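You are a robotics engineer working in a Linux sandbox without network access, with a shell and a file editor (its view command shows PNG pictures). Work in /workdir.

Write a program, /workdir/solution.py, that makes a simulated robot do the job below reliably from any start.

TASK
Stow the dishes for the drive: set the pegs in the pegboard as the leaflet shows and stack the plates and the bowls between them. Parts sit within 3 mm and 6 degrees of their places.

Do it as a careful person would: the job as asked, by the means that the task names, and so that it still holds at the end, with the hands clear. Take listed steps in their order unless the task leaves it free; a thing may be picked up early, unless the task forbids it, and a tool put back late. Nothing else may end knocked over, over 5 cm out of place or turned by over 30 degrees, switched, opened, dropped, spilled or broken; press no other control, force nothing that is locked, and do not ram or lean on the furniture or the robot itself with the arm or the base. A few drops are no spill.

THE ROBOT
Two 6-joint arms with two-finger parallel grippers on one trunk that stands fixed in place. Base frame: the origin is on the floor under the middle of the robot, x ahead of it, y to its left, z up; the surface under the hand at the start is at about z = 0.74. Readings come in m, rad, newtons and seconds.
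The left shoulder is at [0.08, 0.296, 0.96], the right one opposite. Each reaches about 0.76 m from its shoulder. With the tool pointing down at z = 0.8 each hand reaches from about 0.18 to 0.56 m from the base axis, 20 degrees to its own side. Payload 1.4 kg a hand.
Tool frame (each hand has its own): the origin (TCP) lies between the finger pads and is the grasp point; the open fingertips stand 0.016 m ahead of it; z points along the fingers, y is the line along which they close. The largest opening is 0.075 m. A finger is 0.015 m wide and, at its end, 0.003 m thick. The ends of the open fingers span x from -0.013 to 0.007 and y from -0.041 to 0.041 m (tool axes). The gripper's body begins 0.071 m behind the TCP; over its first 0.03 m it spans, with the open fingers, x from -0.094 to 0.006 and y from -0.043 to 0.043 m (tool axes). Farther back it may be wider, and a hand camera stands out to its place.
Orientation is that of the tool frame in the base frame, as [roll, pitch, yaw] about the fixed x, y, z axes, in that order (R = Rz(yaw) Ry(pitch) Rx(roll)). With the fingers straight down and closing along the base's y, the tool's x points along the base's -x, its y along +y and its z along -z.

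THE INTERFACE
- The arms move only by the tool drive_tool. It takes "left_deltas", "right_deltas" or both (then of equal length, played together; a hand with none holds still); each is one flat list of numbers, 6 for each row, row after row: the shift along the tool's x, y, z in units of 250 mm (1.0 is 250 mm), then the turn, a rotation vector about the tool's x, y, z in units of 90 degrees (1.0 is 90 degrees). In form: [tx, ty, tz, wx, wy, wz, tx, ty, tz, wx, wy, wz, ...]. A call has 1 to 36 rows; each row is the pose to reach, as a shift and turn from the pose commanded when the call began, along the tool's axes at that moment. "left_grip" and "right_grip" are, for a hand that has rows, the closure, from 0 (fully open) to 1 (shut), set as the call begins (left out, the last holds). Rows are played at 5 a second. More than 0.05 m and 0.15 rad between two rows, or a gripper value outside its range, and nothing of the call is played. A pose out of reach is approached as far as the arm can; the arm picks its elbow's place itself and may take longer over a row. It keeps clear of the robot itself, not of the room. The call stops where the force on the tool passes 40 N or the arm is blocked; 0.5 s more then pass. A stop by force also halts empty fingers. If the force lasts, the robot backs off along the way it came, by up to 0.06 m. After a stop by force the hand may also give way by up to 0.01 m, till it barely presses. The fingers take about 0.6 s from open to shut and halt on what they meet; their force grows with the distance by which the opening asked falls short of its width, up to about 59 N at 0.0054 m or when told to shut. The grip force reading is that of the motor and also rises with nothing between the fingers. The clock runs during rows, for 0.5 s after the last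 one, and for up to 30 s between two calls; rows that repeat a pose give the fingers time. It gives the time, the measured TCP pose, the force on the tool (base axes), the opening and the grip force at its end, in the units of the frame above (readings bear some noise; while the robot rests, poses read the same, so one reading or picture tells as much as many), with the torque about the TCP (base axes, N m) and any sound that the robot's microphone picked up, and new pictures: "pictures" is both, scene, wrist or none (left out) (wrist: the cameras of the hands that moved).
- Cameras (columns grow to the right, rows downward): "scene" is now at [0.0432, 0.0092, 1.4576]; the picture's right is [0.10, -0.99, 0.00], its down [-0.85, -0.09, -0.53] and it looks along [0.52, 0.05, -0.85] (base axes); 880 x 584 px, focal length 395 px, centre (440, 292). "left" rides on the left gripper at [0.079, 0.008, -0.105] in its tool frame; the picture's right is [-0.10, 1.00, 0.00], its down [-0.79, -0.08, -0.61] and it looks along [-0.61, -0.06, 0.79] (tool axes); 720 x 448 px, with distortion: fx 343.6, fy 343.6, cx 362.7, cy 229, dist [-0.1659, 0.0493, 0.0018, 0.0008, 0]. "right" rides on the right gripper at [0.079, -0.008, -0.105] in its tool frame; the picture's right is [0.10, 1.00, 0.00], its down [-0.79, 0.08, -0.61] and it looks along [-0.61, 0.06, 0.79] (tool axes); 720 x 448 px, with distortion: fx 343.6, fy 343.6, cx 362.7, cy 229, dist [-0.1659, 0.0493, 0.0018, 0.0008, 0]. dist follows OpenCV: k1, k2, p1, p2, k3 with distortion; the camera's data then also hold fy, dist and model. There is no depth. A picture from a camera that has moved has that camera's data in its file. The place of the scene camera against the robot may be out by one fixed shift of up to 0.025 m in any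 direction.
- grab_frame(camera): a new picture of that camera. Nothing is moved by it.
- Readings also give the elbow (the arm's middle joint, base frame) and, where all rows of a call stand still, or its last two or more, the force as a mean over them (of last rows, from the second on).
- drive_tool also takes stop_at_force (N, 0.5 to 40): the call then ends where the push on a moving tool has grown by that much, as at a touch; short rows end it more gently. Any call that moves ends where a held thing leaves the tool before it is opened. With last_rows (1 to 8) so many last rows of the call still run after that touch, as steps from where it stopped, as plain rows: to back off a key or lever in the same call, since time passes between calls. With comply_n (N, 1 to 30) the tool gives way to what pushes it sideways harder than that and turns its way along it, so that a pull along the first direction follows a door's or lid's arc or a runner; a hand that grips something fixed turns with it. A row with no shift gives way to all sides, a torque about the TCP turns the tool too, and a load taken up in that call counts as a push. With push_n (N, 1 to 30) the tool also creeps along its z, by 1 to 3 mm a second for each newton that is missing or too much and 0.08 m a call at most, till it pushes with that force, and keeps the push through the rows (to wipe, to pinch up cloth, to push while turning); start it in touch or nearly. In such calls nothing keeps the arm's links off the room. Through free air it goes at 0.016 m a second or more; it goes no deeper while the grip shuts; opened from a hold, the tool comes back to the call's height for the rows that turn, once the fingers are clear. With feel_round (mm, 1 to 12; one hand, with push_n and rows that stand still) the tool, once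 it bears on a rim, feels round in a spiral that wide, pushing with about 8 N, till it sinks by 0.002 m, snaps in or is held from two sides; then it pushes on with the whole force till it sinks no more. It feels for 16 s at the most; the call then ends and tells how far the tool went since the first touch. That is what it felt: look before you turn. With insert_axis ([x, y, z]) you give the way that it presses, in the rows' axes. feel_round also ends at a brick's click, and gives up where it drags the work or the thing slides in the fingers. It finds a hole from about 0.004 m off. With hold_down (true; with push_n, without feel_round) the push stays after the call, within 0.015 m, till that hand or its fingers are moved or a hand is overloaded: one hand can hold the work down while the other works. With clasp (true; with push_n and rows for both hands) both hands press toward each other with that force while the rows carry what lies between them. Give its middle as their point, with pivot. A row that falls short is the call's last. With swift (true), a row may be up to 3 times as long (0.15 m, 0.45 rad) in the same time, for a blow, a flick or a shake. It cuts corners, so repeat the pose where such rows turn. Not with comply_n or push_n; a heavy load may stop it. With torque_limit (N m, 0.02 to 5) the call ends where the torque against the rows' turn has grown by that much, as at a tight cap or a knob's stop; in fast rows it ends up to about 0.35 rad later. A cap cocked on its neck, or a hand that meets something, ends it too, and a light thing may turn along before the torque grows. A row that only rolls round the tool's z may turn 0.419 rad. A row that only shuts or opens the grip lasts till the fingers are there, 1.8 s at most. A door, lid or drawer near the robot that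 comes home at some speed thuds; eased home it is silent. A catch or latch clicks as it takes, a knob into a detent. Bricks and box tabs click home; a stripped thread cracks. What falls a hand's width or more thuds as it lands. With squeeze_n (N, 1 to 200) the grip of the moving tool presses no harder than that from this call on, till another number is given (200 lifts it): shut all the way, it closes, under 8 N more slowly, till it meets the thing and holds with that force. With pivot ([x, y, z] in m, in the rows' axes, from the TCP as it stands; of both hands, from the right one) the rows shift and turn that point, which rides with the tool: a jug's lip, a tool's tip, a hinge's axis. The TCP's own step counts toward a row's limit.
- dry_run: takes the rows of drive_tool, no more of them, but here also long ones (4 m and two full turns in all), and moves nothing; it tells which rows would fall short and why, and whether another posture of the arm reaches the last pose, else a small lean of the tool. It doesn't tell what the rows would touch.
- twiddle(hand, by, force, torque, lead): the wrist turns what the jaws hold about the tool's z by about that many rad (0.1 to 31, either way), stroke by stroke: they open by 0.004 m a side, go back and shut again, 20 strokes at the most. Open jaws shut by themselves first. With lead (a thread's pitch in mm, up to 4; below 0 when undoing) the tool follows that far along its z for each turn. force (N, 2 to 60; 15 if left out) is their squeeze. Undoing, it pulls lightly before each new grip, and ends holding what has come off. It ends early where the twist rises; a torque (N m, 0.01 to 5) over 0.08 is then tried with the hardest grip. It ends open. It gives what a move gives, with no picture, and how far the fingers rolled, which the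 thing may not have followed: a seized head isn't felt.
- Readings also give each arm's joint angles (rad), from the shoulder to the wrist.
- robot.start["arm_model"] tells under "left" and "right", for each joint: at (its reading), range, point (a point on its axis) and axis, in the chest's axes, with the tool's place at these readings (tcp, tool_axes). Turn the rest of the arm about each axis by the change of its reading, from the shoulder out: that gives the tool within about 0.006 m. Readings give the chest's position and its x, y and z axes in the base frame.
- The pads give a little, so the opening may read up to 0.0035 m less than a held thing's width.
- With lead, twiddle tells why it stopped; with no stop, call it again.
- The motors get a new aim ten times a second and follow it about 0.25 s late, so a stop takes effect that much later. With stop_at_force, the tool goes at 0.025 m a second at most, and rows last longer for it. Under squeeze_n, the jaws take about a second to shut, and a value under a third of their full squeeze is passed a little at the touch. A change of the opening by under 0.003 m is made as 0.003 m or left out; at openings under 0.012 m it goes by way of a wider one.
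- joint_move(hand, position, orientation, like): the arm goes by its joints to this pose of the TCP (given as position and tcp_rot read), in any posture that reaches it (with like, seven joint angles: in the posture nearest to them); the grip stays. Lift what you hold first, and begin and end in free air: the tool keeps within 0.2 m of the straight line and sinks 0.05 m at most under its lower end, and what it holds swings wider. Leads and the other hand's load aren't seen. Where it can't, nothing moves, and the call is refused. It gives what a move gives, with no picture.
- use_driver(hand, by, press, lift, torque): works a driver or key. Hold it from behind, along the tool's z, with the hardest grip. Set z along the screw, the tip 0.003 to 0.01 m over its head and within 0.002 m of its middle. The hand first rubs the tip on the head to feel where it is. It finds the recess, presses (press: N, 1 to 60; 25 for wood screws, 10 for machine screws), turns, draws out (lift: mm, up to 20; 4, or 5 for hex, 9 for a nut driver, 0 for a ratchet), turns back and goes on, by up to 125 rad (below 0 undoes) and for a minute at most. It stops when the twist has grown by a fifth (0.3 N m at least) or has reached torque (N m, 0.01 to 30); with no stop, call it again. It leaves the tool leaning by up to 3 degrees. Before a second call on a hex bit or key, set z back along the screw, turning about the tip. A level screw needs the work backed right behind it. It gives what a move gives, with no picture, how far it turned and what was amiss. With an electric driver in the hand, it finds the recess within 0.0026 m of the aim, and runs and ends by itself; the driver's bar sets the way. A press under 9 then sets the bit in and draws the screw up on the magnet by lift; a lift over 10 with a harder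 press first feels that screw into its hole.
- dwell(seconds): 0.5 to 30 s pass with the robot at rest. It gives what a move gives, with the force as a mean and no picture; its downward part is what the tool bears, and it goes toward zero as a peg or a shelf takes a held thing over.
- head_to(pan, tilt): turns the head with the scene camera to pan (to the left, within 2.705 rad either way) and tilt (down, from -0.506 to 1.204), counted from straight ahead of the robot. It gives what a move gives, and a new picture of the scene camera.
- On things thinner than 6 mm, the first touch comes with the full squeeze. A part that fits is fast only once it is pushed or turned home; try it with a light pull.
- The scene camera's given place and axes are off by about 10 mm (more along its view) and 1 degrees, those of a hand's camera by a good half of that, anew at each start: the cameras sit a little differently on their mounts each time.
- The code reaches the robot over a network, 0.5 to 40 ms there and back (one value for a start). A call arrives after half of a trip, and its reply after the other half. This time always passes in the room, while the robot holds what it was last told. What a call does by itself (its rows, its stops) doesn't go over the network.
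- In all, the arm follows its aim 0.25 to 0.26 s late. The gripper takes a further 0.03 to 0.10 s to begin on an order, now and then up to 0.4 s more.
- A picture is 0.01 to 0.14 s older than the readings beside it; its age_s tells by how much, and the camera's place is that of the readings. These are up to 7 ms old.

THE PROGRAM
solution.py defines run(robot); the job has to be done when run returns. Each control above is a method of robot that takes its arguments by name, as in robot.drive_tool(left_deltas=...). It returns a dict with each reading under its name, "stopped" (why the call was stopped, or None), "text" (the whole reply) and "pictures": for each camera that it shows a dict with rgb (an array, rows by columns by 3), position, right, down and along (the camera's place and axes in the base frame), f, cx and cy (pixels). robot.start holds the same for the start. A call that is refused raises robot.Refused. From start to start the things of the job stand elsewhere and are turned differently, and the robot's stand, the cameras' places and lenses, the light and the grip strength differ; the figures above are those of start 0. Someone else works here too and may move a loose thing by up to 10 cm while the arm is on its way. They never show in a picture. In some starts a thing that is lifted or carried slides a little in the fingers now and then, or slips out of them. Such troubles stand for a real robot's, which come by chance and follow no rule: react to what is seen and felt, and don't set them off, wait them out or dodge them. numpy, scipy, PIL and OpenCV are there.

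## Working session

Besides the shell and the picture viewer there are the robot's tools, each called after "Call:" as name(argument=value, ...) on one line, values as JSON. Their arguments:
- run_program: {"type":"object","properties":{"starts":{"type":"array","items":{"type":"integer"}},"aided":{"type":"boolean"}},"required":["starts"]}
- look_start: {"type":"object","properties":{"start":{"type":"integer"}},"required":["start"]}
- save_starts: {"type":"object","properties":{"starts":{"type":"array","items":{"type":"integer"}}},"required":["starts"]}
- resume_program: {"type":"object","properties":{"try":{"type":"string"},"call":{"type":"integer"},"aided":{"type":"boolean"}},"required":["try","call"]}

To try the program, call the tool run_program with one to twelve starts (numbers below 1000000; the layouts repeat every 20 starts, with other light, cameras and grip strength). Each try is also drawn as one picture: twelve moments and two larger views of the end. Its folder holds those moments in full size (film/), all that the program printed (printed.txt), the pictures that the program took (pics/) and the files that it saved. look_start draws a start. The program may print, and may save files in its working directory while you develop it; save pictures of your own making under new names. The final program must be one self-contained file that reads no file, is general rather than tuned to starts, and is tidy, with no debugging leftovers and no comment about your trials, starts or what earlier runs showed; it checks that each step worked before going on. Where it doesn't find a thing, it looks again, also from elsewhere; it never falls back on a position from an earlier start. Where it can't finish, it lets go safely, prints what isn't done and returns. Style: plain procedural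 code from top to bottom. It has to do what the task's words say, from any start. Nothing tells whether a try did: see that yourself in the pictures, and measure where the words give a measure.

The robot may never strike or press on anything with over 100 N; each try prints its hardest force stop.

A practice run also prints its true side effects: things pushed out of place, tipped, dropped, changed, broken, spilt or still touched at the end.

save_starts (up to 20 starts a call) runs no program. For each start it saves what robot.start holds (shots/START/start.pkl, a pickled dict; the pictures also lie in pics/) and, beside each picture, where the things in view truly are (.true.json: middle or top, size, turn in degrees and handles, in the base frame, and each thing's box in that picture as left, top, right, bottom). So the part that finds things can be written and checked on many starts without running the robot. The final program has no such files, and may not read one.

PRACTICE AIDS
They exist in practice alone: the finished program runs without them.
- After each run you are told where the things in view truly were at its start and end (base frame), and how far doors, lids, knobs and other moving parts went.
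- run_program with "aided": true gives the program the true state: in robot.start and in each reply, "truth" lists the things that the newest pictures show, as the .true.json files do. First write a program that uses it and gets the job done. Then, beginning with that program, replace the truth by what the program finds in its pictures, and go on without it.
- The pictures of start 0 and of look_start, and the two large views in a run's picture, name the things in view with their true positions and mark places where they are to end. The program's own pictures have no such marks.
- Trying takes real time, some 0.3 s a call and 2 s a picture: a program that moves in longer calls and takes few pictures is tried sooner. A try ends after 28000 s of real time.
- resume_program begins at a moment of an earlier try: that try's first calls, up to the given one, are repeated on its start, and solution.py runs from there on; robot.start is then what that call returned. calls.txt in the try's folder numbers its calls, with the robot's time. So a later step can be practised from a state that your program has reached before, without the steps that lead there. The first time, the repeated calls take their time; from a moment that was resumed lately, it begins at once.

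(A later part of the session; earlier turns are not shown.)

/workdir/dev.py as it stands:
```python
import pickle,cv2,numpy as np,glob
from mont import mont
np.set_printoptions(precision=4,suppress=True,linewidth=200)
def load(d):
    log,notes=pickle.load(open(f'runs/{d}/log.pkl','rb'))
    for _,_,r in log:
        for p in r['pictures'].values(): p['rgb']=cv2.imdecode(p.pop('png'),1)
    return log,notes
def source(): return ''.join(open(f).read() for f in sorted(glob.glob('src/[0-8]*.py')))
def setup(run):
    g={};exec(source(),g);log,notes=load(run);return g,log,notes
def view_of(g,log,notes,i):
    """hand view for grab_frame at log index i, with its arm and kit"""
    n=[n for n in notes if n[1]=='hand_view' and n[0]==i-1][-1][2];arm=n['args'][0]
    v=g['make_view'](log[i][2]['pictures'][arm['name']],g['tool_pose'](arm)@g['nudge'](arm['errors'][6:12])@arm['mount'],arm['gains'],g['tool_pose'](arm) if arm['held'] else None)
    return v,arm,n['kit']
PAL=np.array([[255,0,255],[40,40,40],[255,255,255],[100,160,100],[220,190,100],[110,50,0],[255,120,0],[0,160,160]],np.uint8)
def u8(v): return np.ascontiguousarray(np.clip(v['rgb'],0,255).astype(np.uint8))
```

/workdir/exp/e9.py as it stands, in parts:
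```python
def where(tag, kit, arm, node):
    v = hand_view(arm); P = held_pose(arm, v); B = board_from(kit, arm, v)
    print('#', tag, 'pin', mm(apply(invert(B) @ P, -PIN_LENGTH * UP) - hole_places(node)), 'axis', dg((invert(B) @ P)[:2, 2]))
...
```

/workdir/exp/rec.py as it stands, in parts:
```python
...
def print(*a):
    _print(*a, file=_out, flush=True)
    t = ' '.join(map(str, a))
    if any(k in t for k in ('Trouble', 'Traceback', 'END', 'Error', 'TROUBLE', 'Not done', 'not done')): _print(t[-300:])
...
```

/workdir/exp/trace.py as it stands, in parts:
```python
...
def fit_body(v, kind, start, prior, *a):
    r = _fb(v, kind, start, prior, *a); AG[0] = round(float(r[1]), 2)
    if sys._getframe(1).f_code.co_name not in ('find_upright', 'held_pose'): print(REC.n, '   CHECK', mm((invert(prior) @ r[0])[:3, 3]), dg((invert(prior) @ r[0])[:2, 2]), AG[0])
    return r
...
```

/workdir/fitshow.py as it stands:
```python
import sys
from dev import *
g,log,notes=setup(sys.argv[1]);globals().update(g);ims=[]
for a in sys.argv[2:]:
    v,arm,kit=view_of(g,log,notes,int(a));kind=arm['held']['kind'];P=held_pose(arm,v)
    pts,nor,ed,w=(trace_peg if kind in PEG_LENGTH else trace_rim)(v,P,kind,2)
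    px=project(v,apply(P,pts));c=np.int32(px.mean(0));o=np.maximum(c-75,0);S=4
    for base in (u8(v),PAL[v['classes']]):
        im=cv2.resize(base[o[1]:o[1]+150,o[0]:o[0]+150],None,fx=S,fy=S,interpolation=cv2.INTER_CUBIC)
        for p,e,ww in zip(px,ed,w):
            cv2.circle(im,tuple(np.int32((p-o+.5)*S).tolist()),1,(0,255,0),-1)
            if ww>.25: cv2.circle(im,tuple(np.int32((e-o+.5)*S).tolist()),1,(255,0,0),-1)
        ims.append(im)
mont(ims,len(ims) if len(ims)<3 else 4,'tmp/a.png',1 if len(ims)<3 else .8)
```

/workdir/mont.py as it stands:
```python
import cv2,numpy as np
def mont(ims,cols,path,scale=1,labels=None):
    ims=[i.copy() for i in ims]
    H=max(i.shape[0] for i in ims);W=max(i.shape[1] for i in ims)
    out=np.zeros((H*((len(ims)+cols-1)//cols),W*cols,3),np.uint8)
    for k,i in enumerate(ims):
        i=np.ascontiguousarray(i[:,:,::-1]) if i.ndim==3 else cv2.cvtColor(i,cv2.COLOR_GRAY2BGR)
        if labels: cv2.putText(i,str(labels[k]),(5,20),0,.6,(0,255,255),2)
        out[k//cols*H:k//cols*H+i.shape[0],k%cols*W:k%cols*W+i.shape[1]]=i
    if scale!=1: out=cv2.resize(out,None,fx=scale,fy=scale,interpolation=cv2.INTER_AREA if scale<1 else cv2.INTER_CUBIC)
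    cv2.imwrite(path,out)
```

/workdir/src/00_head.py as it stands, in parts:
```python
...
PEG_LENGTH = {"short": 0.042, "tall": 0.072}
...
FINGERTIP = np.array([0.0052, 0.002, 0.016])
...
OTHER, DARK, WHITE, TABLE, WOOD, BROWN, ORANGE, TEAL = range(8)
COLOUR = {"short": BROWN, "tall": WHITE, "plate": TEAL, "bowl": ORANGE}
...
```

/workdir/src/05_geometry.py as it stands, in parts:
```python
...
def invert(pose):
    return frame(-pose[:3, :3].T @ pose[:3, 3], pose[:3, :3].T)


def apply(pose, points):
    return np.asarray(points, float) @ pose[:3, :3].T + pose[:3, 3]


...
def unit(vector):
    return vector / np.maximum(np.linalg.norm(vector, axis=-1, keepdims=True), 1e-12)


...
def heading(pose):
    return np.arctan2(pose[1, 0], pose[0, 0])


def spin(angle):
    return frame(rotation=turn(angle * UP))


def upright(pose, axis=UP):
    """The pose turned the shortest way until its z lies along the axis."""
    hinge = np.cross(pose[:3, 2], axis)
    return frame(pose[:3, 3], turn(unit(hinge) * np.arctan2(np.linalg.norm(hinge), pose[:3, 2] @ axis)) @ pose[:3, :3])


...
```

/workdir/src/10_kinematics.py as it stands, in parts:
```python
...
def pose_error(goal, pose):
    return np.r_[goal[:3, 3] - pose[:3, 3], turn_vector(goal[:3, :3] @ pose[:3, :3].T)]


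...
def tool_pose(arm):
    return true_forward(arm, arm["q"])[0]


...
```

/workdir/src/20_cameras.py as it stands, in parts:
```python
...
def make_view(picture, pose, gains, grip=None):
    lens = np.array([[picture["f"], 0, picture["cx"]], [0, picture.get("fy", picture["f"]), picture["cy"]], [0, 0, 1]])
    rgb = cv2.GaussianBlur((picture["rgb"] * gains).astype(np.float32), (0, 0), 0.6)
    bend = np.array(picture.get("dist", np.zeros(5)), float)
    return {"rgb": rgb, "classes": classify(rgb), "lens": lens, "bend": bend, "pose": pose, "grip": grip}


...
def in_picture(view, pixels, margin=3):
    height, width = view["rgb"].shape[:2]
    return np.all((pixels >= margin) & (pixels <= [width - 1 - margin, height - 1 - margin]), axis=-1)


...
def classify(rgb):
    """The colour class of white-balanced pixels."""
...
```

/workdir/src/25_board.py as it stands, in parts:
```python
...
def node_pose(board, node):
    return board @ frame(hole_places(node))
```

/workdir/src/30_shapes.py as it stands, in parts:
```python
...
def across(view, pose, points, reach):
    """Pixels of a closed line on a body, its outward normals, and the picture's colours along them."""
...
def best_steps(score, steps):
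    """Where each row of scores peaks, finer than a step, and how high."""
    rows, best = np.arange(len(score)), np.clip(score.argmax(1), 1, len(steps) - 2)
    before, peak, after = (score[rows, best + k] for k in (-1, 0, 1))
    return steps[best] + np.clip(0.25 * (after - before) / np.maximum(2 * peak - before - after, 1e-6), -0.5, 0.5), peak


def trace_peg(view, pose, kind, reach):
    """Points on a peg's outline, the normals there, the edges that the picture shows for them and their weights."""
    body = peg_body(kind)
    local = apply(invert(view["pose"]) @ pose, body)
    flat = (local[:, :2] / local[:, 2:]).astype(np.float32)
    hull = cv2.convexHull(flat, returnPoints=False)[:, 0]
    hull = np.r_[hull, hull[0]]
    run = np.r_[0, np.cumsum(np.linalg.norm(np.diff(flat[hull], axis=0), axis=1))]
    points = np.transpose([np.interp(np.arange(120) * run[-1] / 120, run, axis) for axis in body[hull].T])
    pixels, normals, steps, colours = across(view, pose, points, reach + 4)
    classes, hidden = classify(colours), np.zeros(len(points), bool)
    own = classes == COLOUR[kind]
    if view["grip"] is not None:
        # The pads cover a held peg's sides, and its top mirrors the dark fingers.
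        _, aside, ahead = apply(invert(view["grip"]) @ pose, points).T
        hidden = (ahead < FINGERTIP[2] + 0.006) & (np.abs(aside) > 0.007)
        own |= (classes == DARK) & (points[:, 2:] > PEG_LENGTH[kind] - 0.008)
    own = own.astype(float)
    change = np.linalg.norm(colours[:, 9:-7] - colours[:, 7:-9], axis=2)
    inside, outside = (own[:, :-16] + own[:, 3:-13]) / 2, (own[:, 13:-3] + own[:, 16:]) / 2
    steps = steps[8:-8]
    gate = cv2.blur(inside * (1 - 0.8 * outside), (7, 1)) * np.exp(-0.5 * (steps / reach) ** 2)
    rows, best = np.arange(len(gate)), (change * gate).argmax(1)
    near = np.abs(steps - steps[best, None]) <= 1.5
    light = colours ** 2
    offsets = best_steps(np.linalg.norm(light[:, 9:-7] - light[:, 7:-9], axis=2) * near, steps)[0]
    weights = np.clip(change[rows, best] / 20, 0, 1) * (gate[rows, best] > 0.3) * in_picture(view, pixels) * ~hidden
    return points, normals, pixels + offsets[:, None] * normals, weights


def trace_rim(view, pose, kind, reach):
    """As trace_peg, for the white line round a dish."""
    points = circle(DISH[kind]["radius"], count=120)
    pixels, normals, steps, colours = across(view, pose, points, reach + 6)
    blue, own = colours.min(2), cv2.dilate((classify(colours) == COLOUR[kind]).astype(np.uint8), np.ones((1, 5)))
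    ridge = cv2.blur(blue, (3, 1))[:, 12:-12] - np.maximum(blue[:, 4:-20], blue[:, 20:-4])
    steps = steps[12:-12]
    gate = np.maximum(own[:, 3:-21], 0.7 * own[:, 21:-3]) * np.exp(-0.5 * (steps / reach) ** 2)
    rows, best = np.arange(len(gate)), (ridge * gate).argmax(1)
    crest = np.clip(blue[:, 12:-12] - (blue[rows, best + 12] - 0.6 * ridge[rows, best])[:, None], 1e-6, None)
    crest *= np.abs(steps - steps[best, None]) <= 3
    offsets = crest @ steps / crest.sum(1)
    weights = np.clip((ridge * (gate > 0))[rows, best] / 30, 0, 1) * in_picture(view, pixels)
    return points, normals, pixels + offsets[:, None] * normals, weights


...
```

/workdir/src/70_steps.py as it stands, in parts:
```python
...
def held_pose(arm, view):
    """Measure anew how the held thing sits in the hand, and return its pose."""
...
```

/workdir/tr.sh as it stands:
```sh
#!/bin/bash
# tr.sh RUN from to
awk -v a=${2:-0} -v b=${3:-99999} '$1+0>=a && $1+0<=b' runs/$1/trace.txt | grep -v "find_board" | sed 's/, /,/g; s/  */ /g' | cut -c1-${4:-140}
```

View /workdir/tmp/a.png

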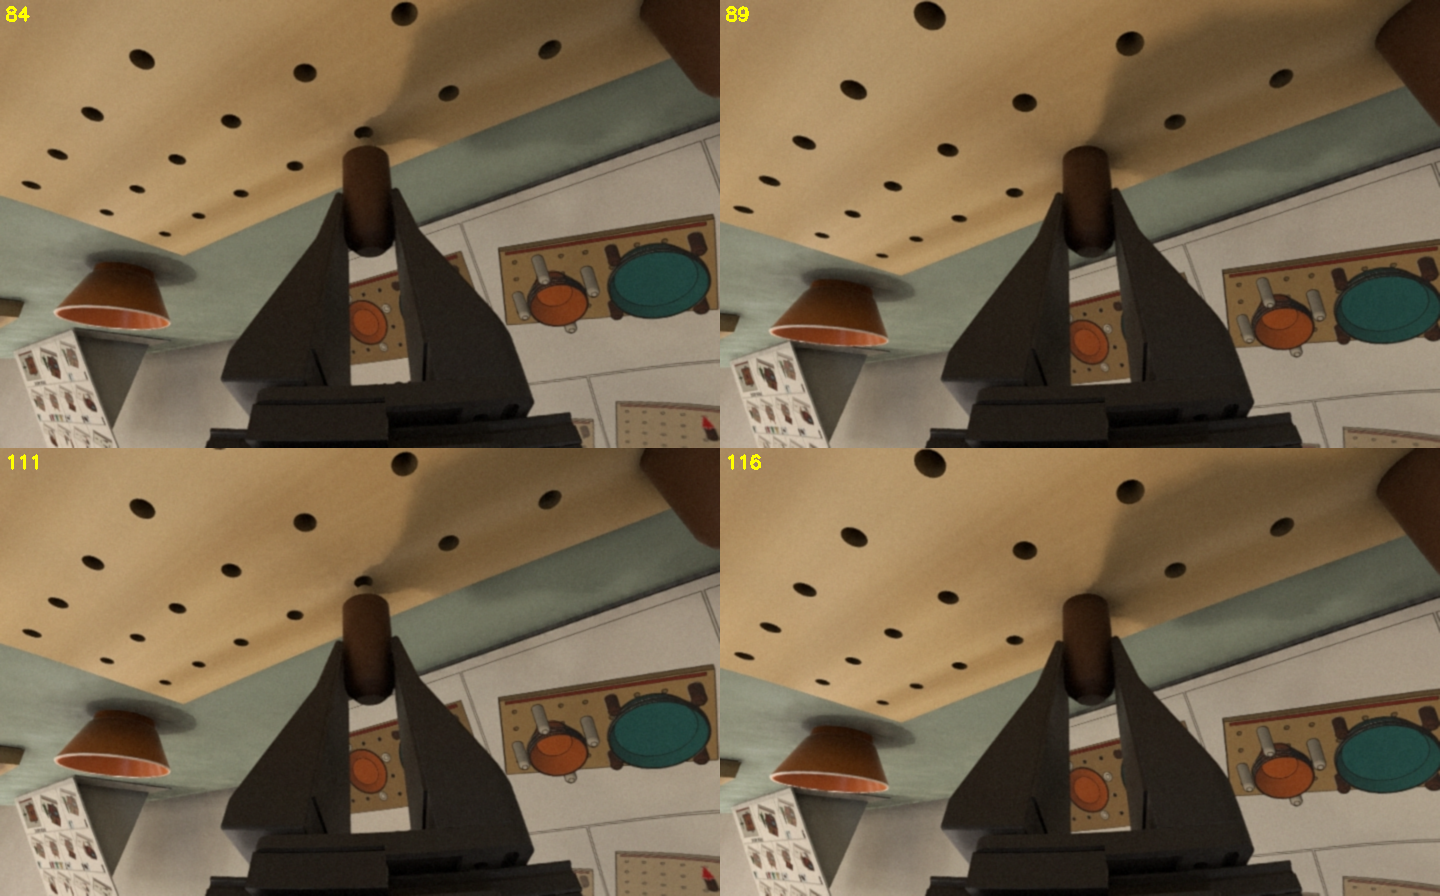

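```bash
cd /workdir && python3 fitshow.py 016_start13 84 89 70 116; grep -n "=====" runs/016_start7/trace.txt runs/016_start0/trace.txt; ./tr.sh 016_start7 330 470 | grep -v settle
```

```text
runs/016_start7/trace.txt:36:25 transfer ======== short t=47 real=55
runs/016_start7/trace.txt:62:55 transfer ======== short t=89 real=111
runs/016_start7/trace.txt:98:105 transfer ======== short t=150 real=206
runs/016_start7/trace.txt:135:141 transfer ======== short t=194 real=269
runs/016_start7/trace.txt:162:171 transfer ======== tall t=232 real=323
runs/016_start7/trace.txt:211:227 transfer ======== tall t=296 real=439
runs/016_start0/trace.txt:36:25 transfer ======== short t=47 real=56
runs/016_start0/trace.txt:73:55 transfer ======== short t=86 real=113
runs/016_start0/trace.txt:99:86 transfer ======== short t=127 real=179
runs/016_start0/trace.txt:126:114 transfer ======== short t=164 real=236
runs/016_start0/trace.txt:148:142 transfer ======== tall t=201 real=286
335 track_board ([-0.1,-0.2,-0.2],[0.0,-0.0,-0.0])
335 sight ('off',([-0.9,0.1],-7.7),'thing',[3.4,-1.4,18.7],'axis',[0.4,0.7],'hold',[18.5,0.1,54.9],0.56)
338 lower (761.3,'off',2.3,[545.2,-8.3,763.6])
344 track_board ([0.0,0.0,0.0],[-0.0,-0.0,0.0])
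344 sight ('off',([0.6,-0.7],-7.9),'thing',[2.0,-0.8,18.9],'axis',[0.8,0.3],'hold',[18.6,0.2,54.6],0.55)
347 lower (761.3,'off',2.5,[544.4,-7.7,763.9])
352 track_board ([-0.1,-0.1,-0.1],[0.0,0.0,-0.0])
352 sight ('off',([-0.5,0.1],-7.9),'thing',[3.0,-1.5,18.9],'axis',[0.7,0.9],'hold',[18.5,0.1,54.9],0.56)
355 lower (761.2,'off',2.0,[544.6,-7.8,763.2])
360 track_board ([0.0,0.2,-0.0],[-0.0,-0.0,0.0])
360 sight ('off',([-0.3,0.1],-7.6),'thing',[2.8,-1.4,18.6],'axis',[0.8,1.1],'hold',[18.5,0.1,54.9],0.55)
363 lower (761.2,'off',2.1,[544.8,-8.2,763.3])
367 track_board ([-0.1,-0.0,0.1],[0.0,0.0,-0.0])
367 sight ('off',([-0.4,-0.3],-7.3),'thing',[2.8,-0.9,18.3],'axis',[0.8,1.0],'hold',[18.5,0.1,54.9],0.53)
370 lower (761.3,'off',2.3,[544.8,-8.0,763.5])
376 track_board ([0.1,0.2,-0.0],[-0.0,0.0,0.0])
376 sight ('off',([0.5,0.7],-7.7),'thing',[2.1,-2.0,18.7],'axis',[1.2,1.1],'hold',[18.5,0.1,55.0],0.54)
379 lower (761.3,'off',2.7,[544.0,-9.0,763.9])
382 lower (750.3,'off',3.7,[541.4,-7.1,754.0])
383 track_board ([-0.7,0.5,-1.3],[0.2,0.1,0.1])
383 sight ('off',([3.3,-1.8],-1.0),'thing',[-2.3,1.4,12.0],'axis',[4.0,-0.6],'hold',[19.9,0.2,51.5],0.47)
384 lower (760.5,'off',0.2,[540.5,-5.4,760.7])
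385 sight ('off',([2.7,-0.7],-1.5),'thing',[-1.4,0.2,12.4],'axis',[4.2,-1.1],'hold',[19.6,0.3,52.7],0.5)
387 lower (776.4,'off',-1.5,[545.7,-8.0,774.9])
394 track_board ([-0.0,0.6,-0.5],[0.0,0.1,-0.0])
394 sight ('off',([-4.8,3.4],-19.7),'thing',[9.8,-6.1,30.7],'axis',[-3.1,3.4],'hold',[18.5,-0.0,55.5],0.56)
401 track_board ([-0.7,-0.3,-1.1],[0.1,0.1,-0.0])
401 sight ('off',([0.5,-1.4],-30.5),'thing',[7.3,-3.2,41.5],'axis',[-2.1,2.3],'hold',[18.4,0.0,55.5],0.56)
402 lower (760.3,'off',-4.7,[540.8,-3.9,755.7])
406 sight ('off',([0.4,-1.2],-1.2),'thing',[-0.1,1.2,12.3],'axis',[-0.0,1.3],'hold',[18.7,0.2,54.3],0.5)
407 lower (760.3,'off',-1.4,[543.0,-5.1,758.9])
410 sight ('off',([-0.7,0.1],-1.5),'thing',[1.0,-0.0,12.5],'axis',[-0.7,2.1],'hold',[18.5,0.2,54.6],0.52)
413 lower (749.7,'off',-4.4,[541.4,-6.4,745.3])
416 sight ('off',([-1.6,1.0],6.3),'thing',[-0.4,0.7,4.7],'axis',[0.3,2.0],'hold',[16.9,0.2,50.8],0.33)
418 sight ('off',([-1.6,0.9],6.3),'thing',[-0.4,0.8,4.7],'axis',[0.2,2.1],'hold',[17.1,0.2,50.7],0.38)
421 lower (759.5,'off',-2.0,[543.3,-6.2,757.5])
422 sight ('off',([0.7,-1.4],3.5),'thing',[-1.7,2.3,7.5],'axis',[1.2,1.2],'hold',[19.3,0.3,52.4],0.42)
423 lower (762.5,'off',5.6,[544.7,-7.1,768.2])
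425 track_board ([-0.7,-0.4,-1.9],[-0.0,0.1,-0.0])
425 sight ('off',([-2.4,0.9],-8.9),'thing',[4.9,-2.0,19.9],'axis',[-0.9,2.6],'hold',[18.5,0.1,54.9],0.57)
426 lower (760.7,'off',-2.6,[546.1,-8.9,758.2])
432 track_board ([-0.3,-0.4,-0.5],[-0.0,0.1,-0.1])
432 sight ('off',([-1.1,-0.3],-3.4),'thing',[2.1,0.2,14.4],'axis',[-0.3,2.6],'hold',[18.4,0.1,54.8],0.56)
432 lower (760.3,'off',-0.6,[545.0,-8.4,759.7])
438 track_board ([-0.2,0.2,0.2],[-0.0,0.1,-0.0])
438 sight ('off',([-1.0,0.2],-3.5),'thing',[2.0,-0.3,14.5],'axis',[-0.2,2.6],'hold',[18.4,0.1,54.8],0.54)
438 lower (760.6,'off',-0.5,[544.7,-8.7,760.1])
441 track_board ([-0.2,0.0,0.2],[0.0,0.0,0.0])
441 sight ('off',([-0.7,-0.2],-3.4),'thing',[1.7,0.1,14.3],'axis',[-0.2,2.6],'hold',[18.4,0.1,54.8],0.54)
443 lower (749.7,'off',-3.4,[541.2,-6.7,746.2])
446 sight ('off',([-1.2,0.6],5.9),'thing',[-0.6,1.0,5.1],'axis',[0.9,1.8],'hold',[16.9,0.2,50.5],0.31)
448 sight ('off',([-1.0,0.6],5.9),'thing',[-0.7,1.0,5.1],'axis',[1.1,2.0],'hold',[17.0,0.1,50.4],0.39)
451 lower (759.3,'off',-2.8,[543.1,-6.1,756.5])
452 sight ('off',([0.2,-1.2],3.9),'thing',[-1.0,2.1,7.1],'axis',[2.7,0.9],'hold',[19.7,0.2,51.1],0.42)
453 lower (762.5,'off',6.1,[544.1,-6.4,768.6])
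459 track_board ([-0.7,-0.4,-1.8],[-0.1,0.2,-0.0])
459 sight ('off',([-2.4,1.1],-9.4),'thing',[5.2,-2.4,20.3],'axis',[0.1,2.5],'hold',[18.4,0.1,54.9],0.57)
460 lower (760.8,'off',-4.0,[546.0,-8.8,756.8])
465 sight ('off',([0.6,-1.3],-0.4),'thing',[-0.2,1.5,11.4],'axis',[1.7,1.4],'hold',[18.7,0.2,54.0],0.47)
468 lower (760.6,'off',-1.6,[542.3,-5.4,758.9])Traceback (most recent call last):
  File "/workdir/fitshow.py", line 5, in <module>
    v,arm,kit=view_of(g,log,notes,int(a));kind=arm['held']['kind'];P=held_pose(arm,v)
                                                                     ~~~~~~~~~^^^^^^^
  File "<string>", line 954, in held_pose
Trouble: the short peg is not seen in the hand
```

View /workdir/tmp/a.png

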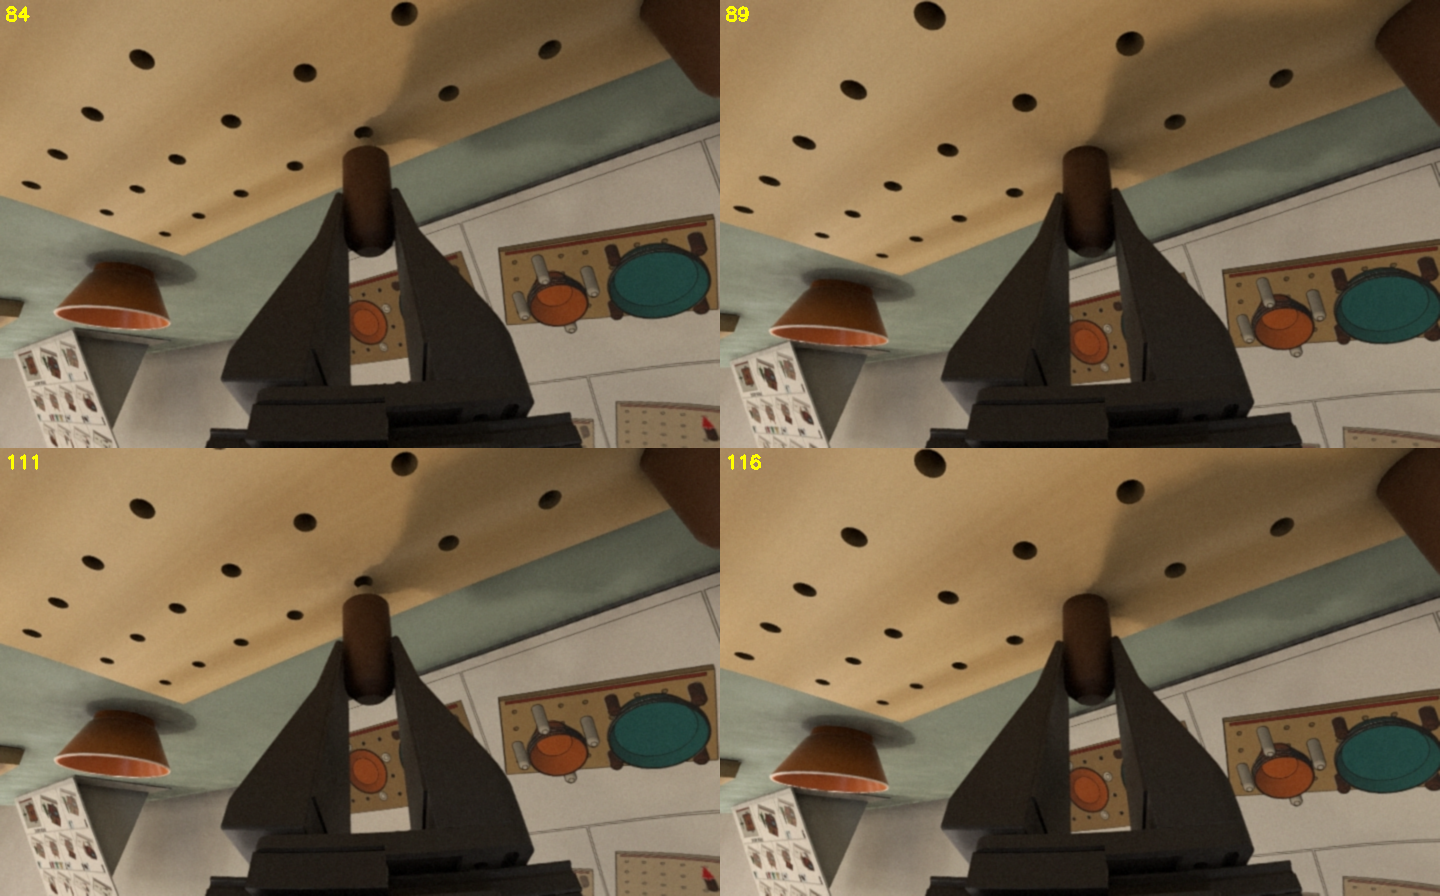

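```bash
cd /workdir && python3 - <<'EOF'
s=open('fitshow.py').read()
s=s.replace("P=held_pose(arm,v)\n","\n    try: P=held_pose(arm,v)\n    except Trouble: P=tool_pose(arm)@arm['held']['hold']\n")
s=s.replace("o=np.maximum(c-75,0);S=4","o=np.maximum(c-90,0);S=3").replace("150","180").replace("1 if len(ims)<3 else .8","1 if len(ims)<3 else .85")
open('fitshow.py','w').write(s)
EOF
python3 fitshow.py 016_start7 410 416 383 422; cp tmp/a.png tmp/b.png; python3 fitshow.py 016_start13 84 89 70 116
```

```text
(no output)
```

View /workdir/tmp/b.png

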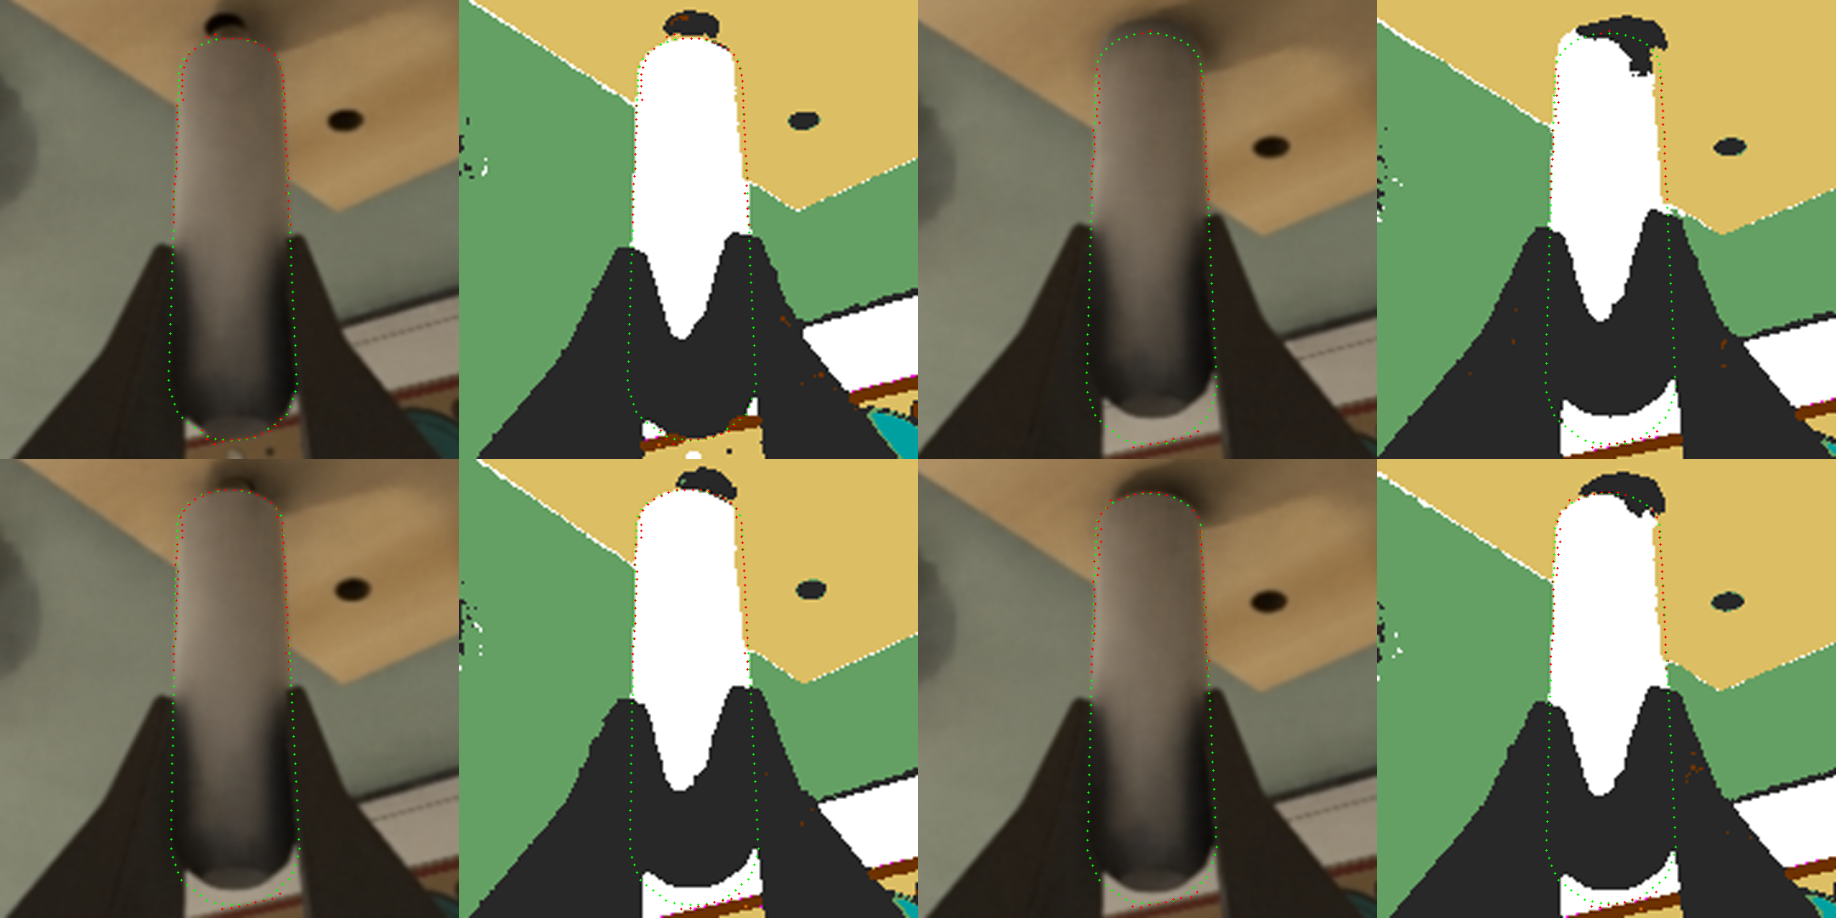

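View /workdir/tmp/a.png

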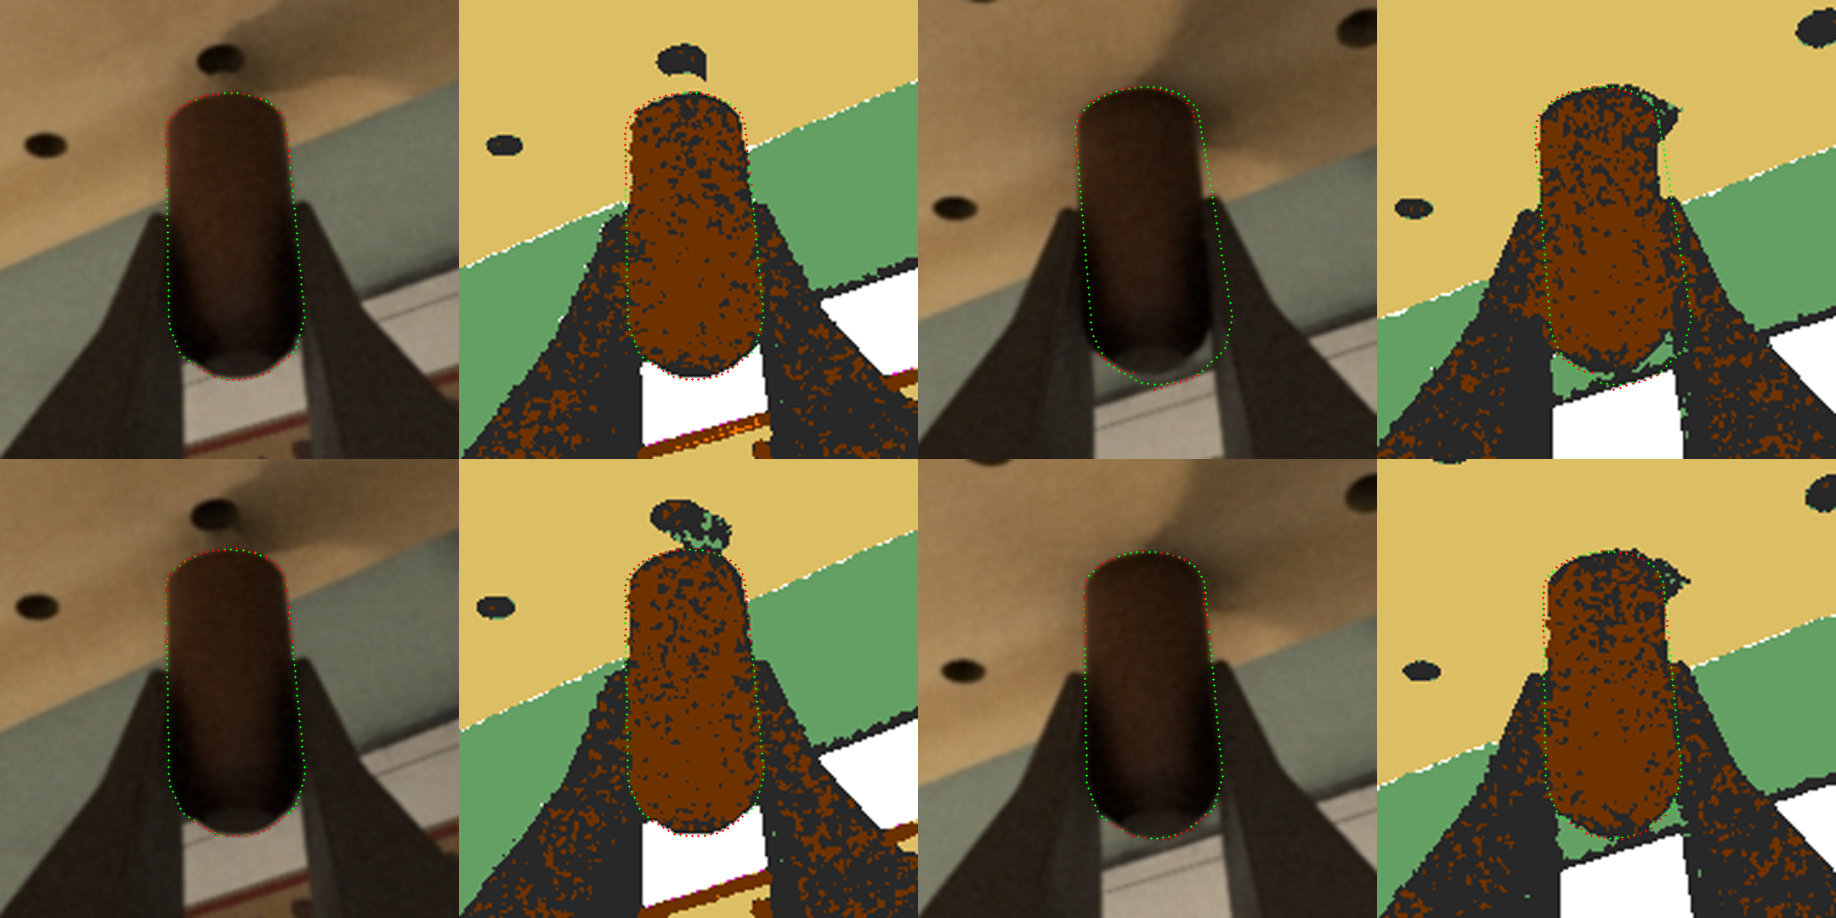

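```bash
cd /workdir && cat > pecks.py <<'EOF'
import sys,re,pickle,numpy as np
for run in sys.argv[1:]:
    log,notes=pickle.load(open(f'runs/{run}/log.pkl','rb'));out=[];last=None
    L=open(f'runs/{run}/trace.txt').read().split('\n')
    for k,l in enumerate(L):
        if '====' in l: out.append('\n'+l.split()[3])
        m=re.match(r"(\d+) +sight \('off', \(\[(.*?), (.*?)\], (.*?)\)",l)
        if m: last=m.groups()
        m=re.match(r"(\d+) +lower \(([\d.]+), 'off', ([-\d.]+)",l)
        if m and float(m.group(2))<753:
            i=int(m.group(1));j=next((j for j in range(i+1,len(log)) if log[j][0]=='grab_frame'),None)
            z='?'
            if j and 'truth' in log[j][2]:
                h=[n for n in notes if n[1]=='hand_view' and n[0]==j-1][-1][2]['args'][0];P=log[j-1][2][h['name']+'_position']
                T=[t for t in log[j][2]['truth'] if t['name'].endswith(' peg')]
                if T: t=min(T,key=lambda t:np.linalg.norm(np.array(t['centre'])-P));z=round(1000*t['centre'][2]-(769.5 if 'short' in t['name'] else 784.5))
            out.append(f'{i}:({last[1]},{last[2]},{last[3]})off{m.group(3)}z{z}')
    print(run,' '.join(out))
EOF
python3 pecks.py 016_start0 016_start7 016_start15
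```

```text
016_start0 
short 49:(-0.2,0.1,-3.8)off0.1z0 
short 79:(-0.1,-0.6,-2.5)off0.6z0 
short 108:(-0.1,-0.4,-2.0)off-3.1z0 
short 135:(0.4,0.2,-2.1)off0.3z0 
tall 210:(0.1,3.1,-11.9)off3.0z0 233:(0.1,-0.3,-6.3)off2.6z0 270:(0.1,0.7,-3.5)off3.2z10 315:(0.0,-0.6,-6.9)off-1.9z0 331:(-0.5,-0.2,-6.3)off-2.4z2 370:(0.1,-0.4,-6.2)off3.8z10 381:(-0.1,-0.1,-4.6)off-0.7z0 432:(0.1,-0.7,-5.9)off3.8z10 447:(-0.4,0.2,-3.3)off2.6z0
016_start7 
short 48:(-0.0,0.0,-5.4)off-0.9z0 
short 98:(0.4,0.3,-2.1)off-1.2z0 
short 134:(-0.2,-0.6,-3.7)off-5.0z0 
short 164:(-0.2,0.1,-1.8)off0.2z0 
tall 207:(0.5,0.3,-3.8)off3.4z10 219:(0.1,0.5,-5.6)off-3.3z0 
tall 310:(-5.4,1.7,-58.5)off7.0z12 382:(0.5,0.7,-7.7)off3.7z10 413:(-0.7,0.1,-1.5)off-4.4z0 443:(-0.7,-0.2,-3.4)off-3.4z0 483:(-0.3,-0.0,-4.3)off-2.8z0 523:(0.4,0.6,-5.9)off1.4z0 562:(0.4,0.0,-1.2)off5.4z10 579:(0.0,-0.6,-4.8)off-4.1z0 606:(0.5,-0.6,-4.4)off5.2z10 632:(0.3,0.5,-4.9)off4.4z10 664:(0.2,0.3,-3.3)off3.6z10 689:(-0.7,-0.1,-4.2)off4.9z10 717:(0.0,-0.5,-1.8)off-1.9z0 745:(-0.7,0.2,-2.3)off4.7z10 784:(-0.7,0.0,-3.6)off4.9z10 795:(0.5,0.6,-5.0)off-1.7z0 819:(0.6,-0.2,-2.5)off5.0z10 851:(0.7,-0.3,-3.8)off4.5z10 869:(-0.1,-0.2,-3.3)off4.8z10 883:(-0.0,-0.4,-2.5)off5.6z10
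016_start15 
short 55:(-0.0,0.1,-2.2)off1.1z0 
short 80:(-0.5,0.5,-5.8)off5.5z10 97:(-0.6,0.2,-2.0)off1.5z0 
short
```

```bash
cd /workdir && python3 - <<'EOF'
s=open('src/30_shapes.py').read()
a=s.index("    pixels, normals, steps, colours = across(view, pose, points, reach + 4)");b=s.index("def trace_rim")
s=s[:a]+'''    pixels, normals, steps, colours = across(view, pose, points, reach + 4)
    classes = classify(cv2.blur(colours, (3, 3)))
    hidden, dim = np.zeros(len(points), bool), np.full((len(points), 1), kind == "short")
    if view["grip"] is not None:
        # The pads cover a held peg's sides, and its head mirrors the dark fingers.
        _, aside, ahead = apply(invert(view["grip"]) @ pose, points).T
        hidden = (ahead < FINGERTIP[2] + 0.006) & (np.abs(aside) > 0.007)
        dim |= points[:, 2:] > PEG_LENGTH[kind] - 0.008
    own = ((classes == COLOUR[kind]) | dim & np.isin(classes, (DARK, BROWN))).astype(float)
    rise = colours[:, 9:-7] - colours[:, 7:-9]
    change = np.where(dim, 0.6 * rise.sum(2), np.linalg.norm(rise, axis=2))
    inside, outside = (own[:, :-16] + own[:, 3:-13]) / 2, (own[:, 13:-3] + own[:, 16:]) / 2
    steps = steps[8:-8]
    gate = cv2.blur(inside * (1 - np.where(dim, 0.4, 0.8) * outside), (7, 1)) * np.exp(-0.5 * (steps / reach) ** 2)
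    rows, best = np.arange(len(gate)), (change * gate).argmax(1)
    near = np.abs(steps - steps[best, None]) <= 1.5
    light = colours ** 2
    offsets = best_steps(np.linalg.norm(light[:, 9:-7] - light[:, 7:-9], axis=2) * near, steps)[0]
    weights = np.clip(change[rows, best] / 20, 0, 1) * (gate[rows, best] > 0.3) * in_picture(view, pixels) * ~hidden
    return points, normals, pixels + offsets[:, None] * normals, weights


'''+s[b:]
open('src/30_shapes.py','w').write(s)
EOF
cat > h1.py <<'EOF'
# dataset of held-peg picture sequences
from dev import *
D=[]
for run in ['014_start0','014_start13','016_start0','016_start7','016_start13','016_start15']:
    g,log,notes=setup(run);seq=None
    for n in notes:
        if n[1]=='set_peg': seq={'run':run,'node':n[2]['args'][3],'hold':n[2]['args'][1]['held']['hold'],'pics':[]};D.append(seq)
        if n[1]=='hand_view' and n[2]['args'][0]['held'] and n[0]+1<len(log) and len(seq['pics'])<22:
            i=n[0]+1;arm=n[2]['args'][0];v,arm,kit=view_of(g,log,notes,i);kind=arm['held']['kind']
            P=g['tool_pose'](arm)[:3,3];T=[t for t in log[i][2]['truth'] if t['name'].endswith(' peg')]
            t=min(T,key=lambda t:np.linalg.norm(np.array(t['centre'])-P));z=round(1000*t['centre'][2]-(769.5 if 'short' in t['name'] else 784.5))
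            arm.setdefault('board',kit['board']);B=g['board_from'](kit,arm,v)
            seq['kind']=kind;seq['arm']=arm;seq['pics'].append(dict(i=i,png=cv2.imencode('.png',log[i][2]['pictures'][arm['name']]['rgb'])[1],pic={k:x for k,x in log[i][2]['pictures'][arm['name']].items() if k!='rgb'},q=arm['q'],pose=v['pose'],B=B,z=z,tilt=t.get('tilt')))
pickle.dump([d for d in D if d['pics']],open('tmp/held.pkl','wb'));print([(d['run'],d.get('kind'),len(d['pics'])) for d in D])
EOF
python3 h1.py
```

```text
[('014_start0', 'short', 2), ('014_start0', 'short', 3), ('014_start0', 'short', 2), ('014_start0', 'short', 4), ('014_start0', 'tall', 8), ('014_start13', 'short', 4), ('014_start13', 'short', 2), ('014_start13', 'short', 2), ('014_start13', 'short', 4), ('014_start13', 'tall', 4), ('014_start13', 'tall', 1), ('016_start0', 'short', 6), ('016_start0', 'short', 4), ('016_start0', 'short', 4), ('016_start0', 'short', 3), ('016_start0', 'tall', 22), ('016_start7', 'short', 4), ('016_start7', 'short', 6), ('016_start7', 'short', 6), ('016_start7', 'short', 4), ('016_start7', 'tall', 10), ('016_start7', 'tall', 22), ('016_start13', 'short', 3), ('016_start13', 'short', 13), ('016_start15', 'short', 5), ('016_start15', 'short', 7), ('016_start15', 'short', 7)]
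```

```bash
cd /workdir && cat > h2.py <<'EOF'
import sys,time
from dev import *
exec(source())
D=pickle.load(open('tmp/held.pkl','rb'))
for d in D:
    for p in d['pics']:
        d['arm']['q']=p['q'];p['tool']=tool_pose(d['arm']);p['v']=make_view({**p['pic'],'rgb':cv2.imdecode(p['png'],1)},p['pose'],d['arm']['gains'],p['tool'])
def pinched(hold):
    axis=unit(hold[:3,2]*[1,0,1]);h=upright(hold,axis);h[1,3]=0;return h
def ev(spread,verbose=False,snap=True):
    E=[];t0=time.time()
    for d in D:
        H=[];ag=[];h0=pinched(d['hold']) if snap else d['hold']
        for p in d['pics']:
            g=p['tool']@h0;P,a=fit_body(p['v'],d['kind'],g,g,np.array(spread),(6,3,2,2));H.append(invert(p['tool'])@P);ag.append(a)
        hov=[k for k,p in enumerate(d['pics']) if p['z']>11];seat=[p for p in d['pics'] if p['z']<=0]
        off=np.array([pose_error(invert(h0)@h,np.eye(4)) for h in H])
        e=None
        if seat and hov:
            p=seat[0];N=invert(node_pose(p['B'],d['node']))@p['tool'];yaw=spin(-heading(N@h0))
            es=np.array([(yaw@N@H[k])[:3,3] for k in hov]);e0=(yaw@N@h0)[:3,3];E+=[(d['kind'],x) for x in es[:4]];e=es.mean(0)
        if verbose: print(d['run'][4:],d['kind'],'off',np.round(1000*off[:,:3].mean(0),1),np.round(np.degrees(off[:,3:5].mean(0)),1),'sd',np.round(1000*off[:,:3].std(0),1),np.round(np.degrees(off[:,3:5].std(0)),1),'ag %.2f-%.2f'%(min(ag),max(ag)),'' if e is None else ('seat',np.round(1000*e,1).tolist(),'take',np.round(1000*e0,1).tolist()))
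    for k in PEG_LENGTH:
        X=1000*np.array([x for kk,x in E if kk==k]);print(k,spread,'mean',np.round(X.mean(0),2),'sd',np.round(X.std(0),2))
if __name__=='__main__':
    ev([.003,.0005,.003,.008,.03,1e-4],True)
    ev([.002,.0005,.002,.008,.015,1e-4])
    ev([.005,.005,.005,.05,.05,1e-4])
    ev([.003,.0005,.003,.008,.1,1e-4])
EOF
time python3 h2.py
```

```text
start0 short off [-0.6 -0.2  1.1] [-0.1  0.3] sd [0. 0. 0.] [0. 0.] ag 0.50-0.51 
start0 short off [-0.6  0.   1.1] [0.1 0.4] sd [0. 0. 0.] [0. 0.] ag 0.50-0.52 
start0 short off [-1.  -0.1  0.5] [-0.   0.2] sd [0. 0. 0.] [0. 0.] ag 0.58-0.59 
start0 short off [-0.7  0.   0.9] [0.1 0.2] sd [0. 0. 0.] [0. 0.] ag 0.53-0.57 
start0 tall off [-1.5 -0.3 -0.3] [-0.1  0.5] sd [0.  0.1 0.1] [0.1 0.1] ag 0.55-0.60 
start13 short off [ 0.4 -0.2  0.8] [-0.  0.] sd [0.1 0.  0.1] [0. 0.] ag 0.47-0.52 
start13 short off [-0.3 -0.1  1.1] [0.1 0.2] sd [0. 0. 0.] [0. 0.] ag 0.53-0.53 
start13 short off [-0.8 -0.1  2.3] [0.1 0.4] sd [0. 0. 0.] [0. 0.] ag 0.51-0.53 
start13 short off [-0.4 -0.   1.4] [0.2 0.1] sd [0. 0. 0.] [0. 0.] ag 0.53-0.53 
start13 tall off [-0.1  0.1  1.3] [0.2 0.5] sd [0. 0. 0.] [0. 0.] ag 0.53-0.57 
start13 tall off [ 0.1 -0.6  1. ] [-0.3  0.3] sd [0. 0. 0.] [0. 0.] ag 0.56-0.56 
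start0 short off [-0.3 -0.   1.6] [0.1 0.4] sd [0. 0. 0.] [0.  0.1] ag 0.47-0.52 ('seat', [-0.5, 0.1, 0.3], 'take', [-0.2, 0.1, -1.4])
start0 short off [-0.1 -0.2  1. ] [-0.1  0.2] sd [0.2 0.  0.2] [0.  0.1] ag 0.47-0.53 ('seat', [-0.4, 0.2, 0.3], 'take', [-0.4, 0.5, -0.6])
start0 short off [-0.6 -0.2  0.8] [-0.1  0.5] sd [0.  0.  0.1] [0.  0.1] ag 0.51-0.58 ('seat', [-0.4, 0.5, 0.3], 'take', [0.2, 0.7, -0.5])
start0 short off [-0.3 -0.1  1.2] [-0.   0.4] sd [0.2 0.  0.2] [0.  0.2] ag 0.50-0.57 ('seat', [-0.0, -0.2, 0.0], 'take', [0.4, -0.0, -1.3])
start0 tall off [-0.6 -0.2  1.5] [-0.   0.7] sd [0.1 0.1 0.1] [0.1 0.1] ag 0.45-0.59 ('seat', [0.2, -0.2, 0.0], 'take', [0.7, 0.1, -1.4])
start7 short off [-0.2 -0.1  1.5] [-0.   0.2] sd [0.1 0.  0.1] [0. 0.] ag 0.42-0.51 ('seat', [-0.4, -0.1, 0.4], 'take', [-0.2, -0.1, -1.1])
start7 short off [ 0.1 -0.   1.1] [-0.  -0.1] sd [0.1 0.  0.1] [0.  0.1] ag 0.47-0.50 ('seat', [-0.5, -0.3, 0.6], 'take', [-0.7, -0.2, -0.5])
start7 short off [-0.2 -0.1  0.7] [0.  0.1] sd [0.2 0.  0.1] [0.  0.2] ag 0.50-0.58 ('seat', [-0.6, 0.4, -0.1], 'take', [-0.4, 0.4, -0.8])
start7 short off [-0.2 -0.1  1.2] [-0.1  0.3] sd [0.1 0.  0.1] [0.  0.1] ag 0.50-0.52 ('seat', [-0.3, 0.2, 0.3], 'take', [-0.1, 0.4, -0.9])
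start7 tall off [0.  0.1 0.6] [0.2 0. ] sd [0.1 0.1 0.1] [0.  0.1] ag 0.53-0.61 ('seat', [0.5, -0.2, 0.2], 'take', [0.4, -0.3, -0.4])
start7 tall off [ 0.9 -0.1  1.1] [0.1 0.1] sd [0.1 0.2 0.2] [0.1 0.3] ag 0.47-0.59 
start13 short off [ 0.3 -0.2  1.4] [-0.   0.1] sd [0. 0. 0.] [0. 0.] ag 0.48-0.50 ('seat', [-0.3, -0.1, 0.2], 'take', [-0.6, 0.1, -1.1])
start13 short off [-0.3 -0.1  1.1] [0.  0.2] sd [0.1 0.  0.1] [0. 0.] ag 0.49-0.53 ('seat', [-0.3, -0.0, 0.4], 'take', [-0.0, 0.1, -0.6])
start15 short off [ 0. -0.  1.] [0.  0.2] sd [0.1 0.  0.1] [0.  0.2] ag 0.52-0.55 ('seat', [-0.1, -0.0, 0.0], 'take', [-0.1, -0.0, -1.1])
start15 short off [ 0.1 -0.1  0.5] [-0.1  0.1] sd [0.1 0.  0. ] [0.  0.1] ag 0.50-0.55 ('seat', [-0.3, 0.3, 0.5], 'take', [-0.4, 0.4, 0.0])
start15 short off [-1.  -0.1  1.6] [-0.   0.2] sd [0.1 0.  0. ] [0.  0.1] ag 0.46-0.51 
short [0.003, 0.0005, 0.003, 0.008, 0.03, 0.0001] mean [-0.35  0.08  0.28] sd [0.17 0.22 0.22]
tall [0.003, 0.0005, 0.003, 0.008, 0.03, 0.0001] mean [ 0.4  -0.24  0.05] sd [0.1  0.06 0.15]
short [0.002, 0.0005, 0.002, 0.008, 0.015, 0.0001] mean [-0.34  0.08  0.3 ] sd [0.16 0.23 0.22]
tall [0.002, 0.0005, 0.002, 0.008, 0.015, 0.0001] mean [ 0.37 -0.24  0.12] sd [0.12 0.07 0.11]
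short [0.005, 0.005, 0.005, 0.05, 0.05, 0.0001] mean [-0.38  0.06  0.31] sd [0.24 0.22 0.31]
tall [0.005, 0.005, 0.005, 0.05, 0.05, 0.0001] mean [ 0.35 -0.26  0.02] sd [0.27 0.15 0.18]
short [0.003, 0.0005, 0.003, 0.008, 0.1, 0.0001] mean [-0.29  0.08  0.15] sd [0.17 0.22 0.28]
tall [0.003, 0.0005, 0.003, 0.008, 0.1, 0.0001] mean [ 0.5  -0.25 -0.14] sd [0.06 0.07 0.25]
real	0m8.592s
user	0m8.299s
sys	0m0.472s
```

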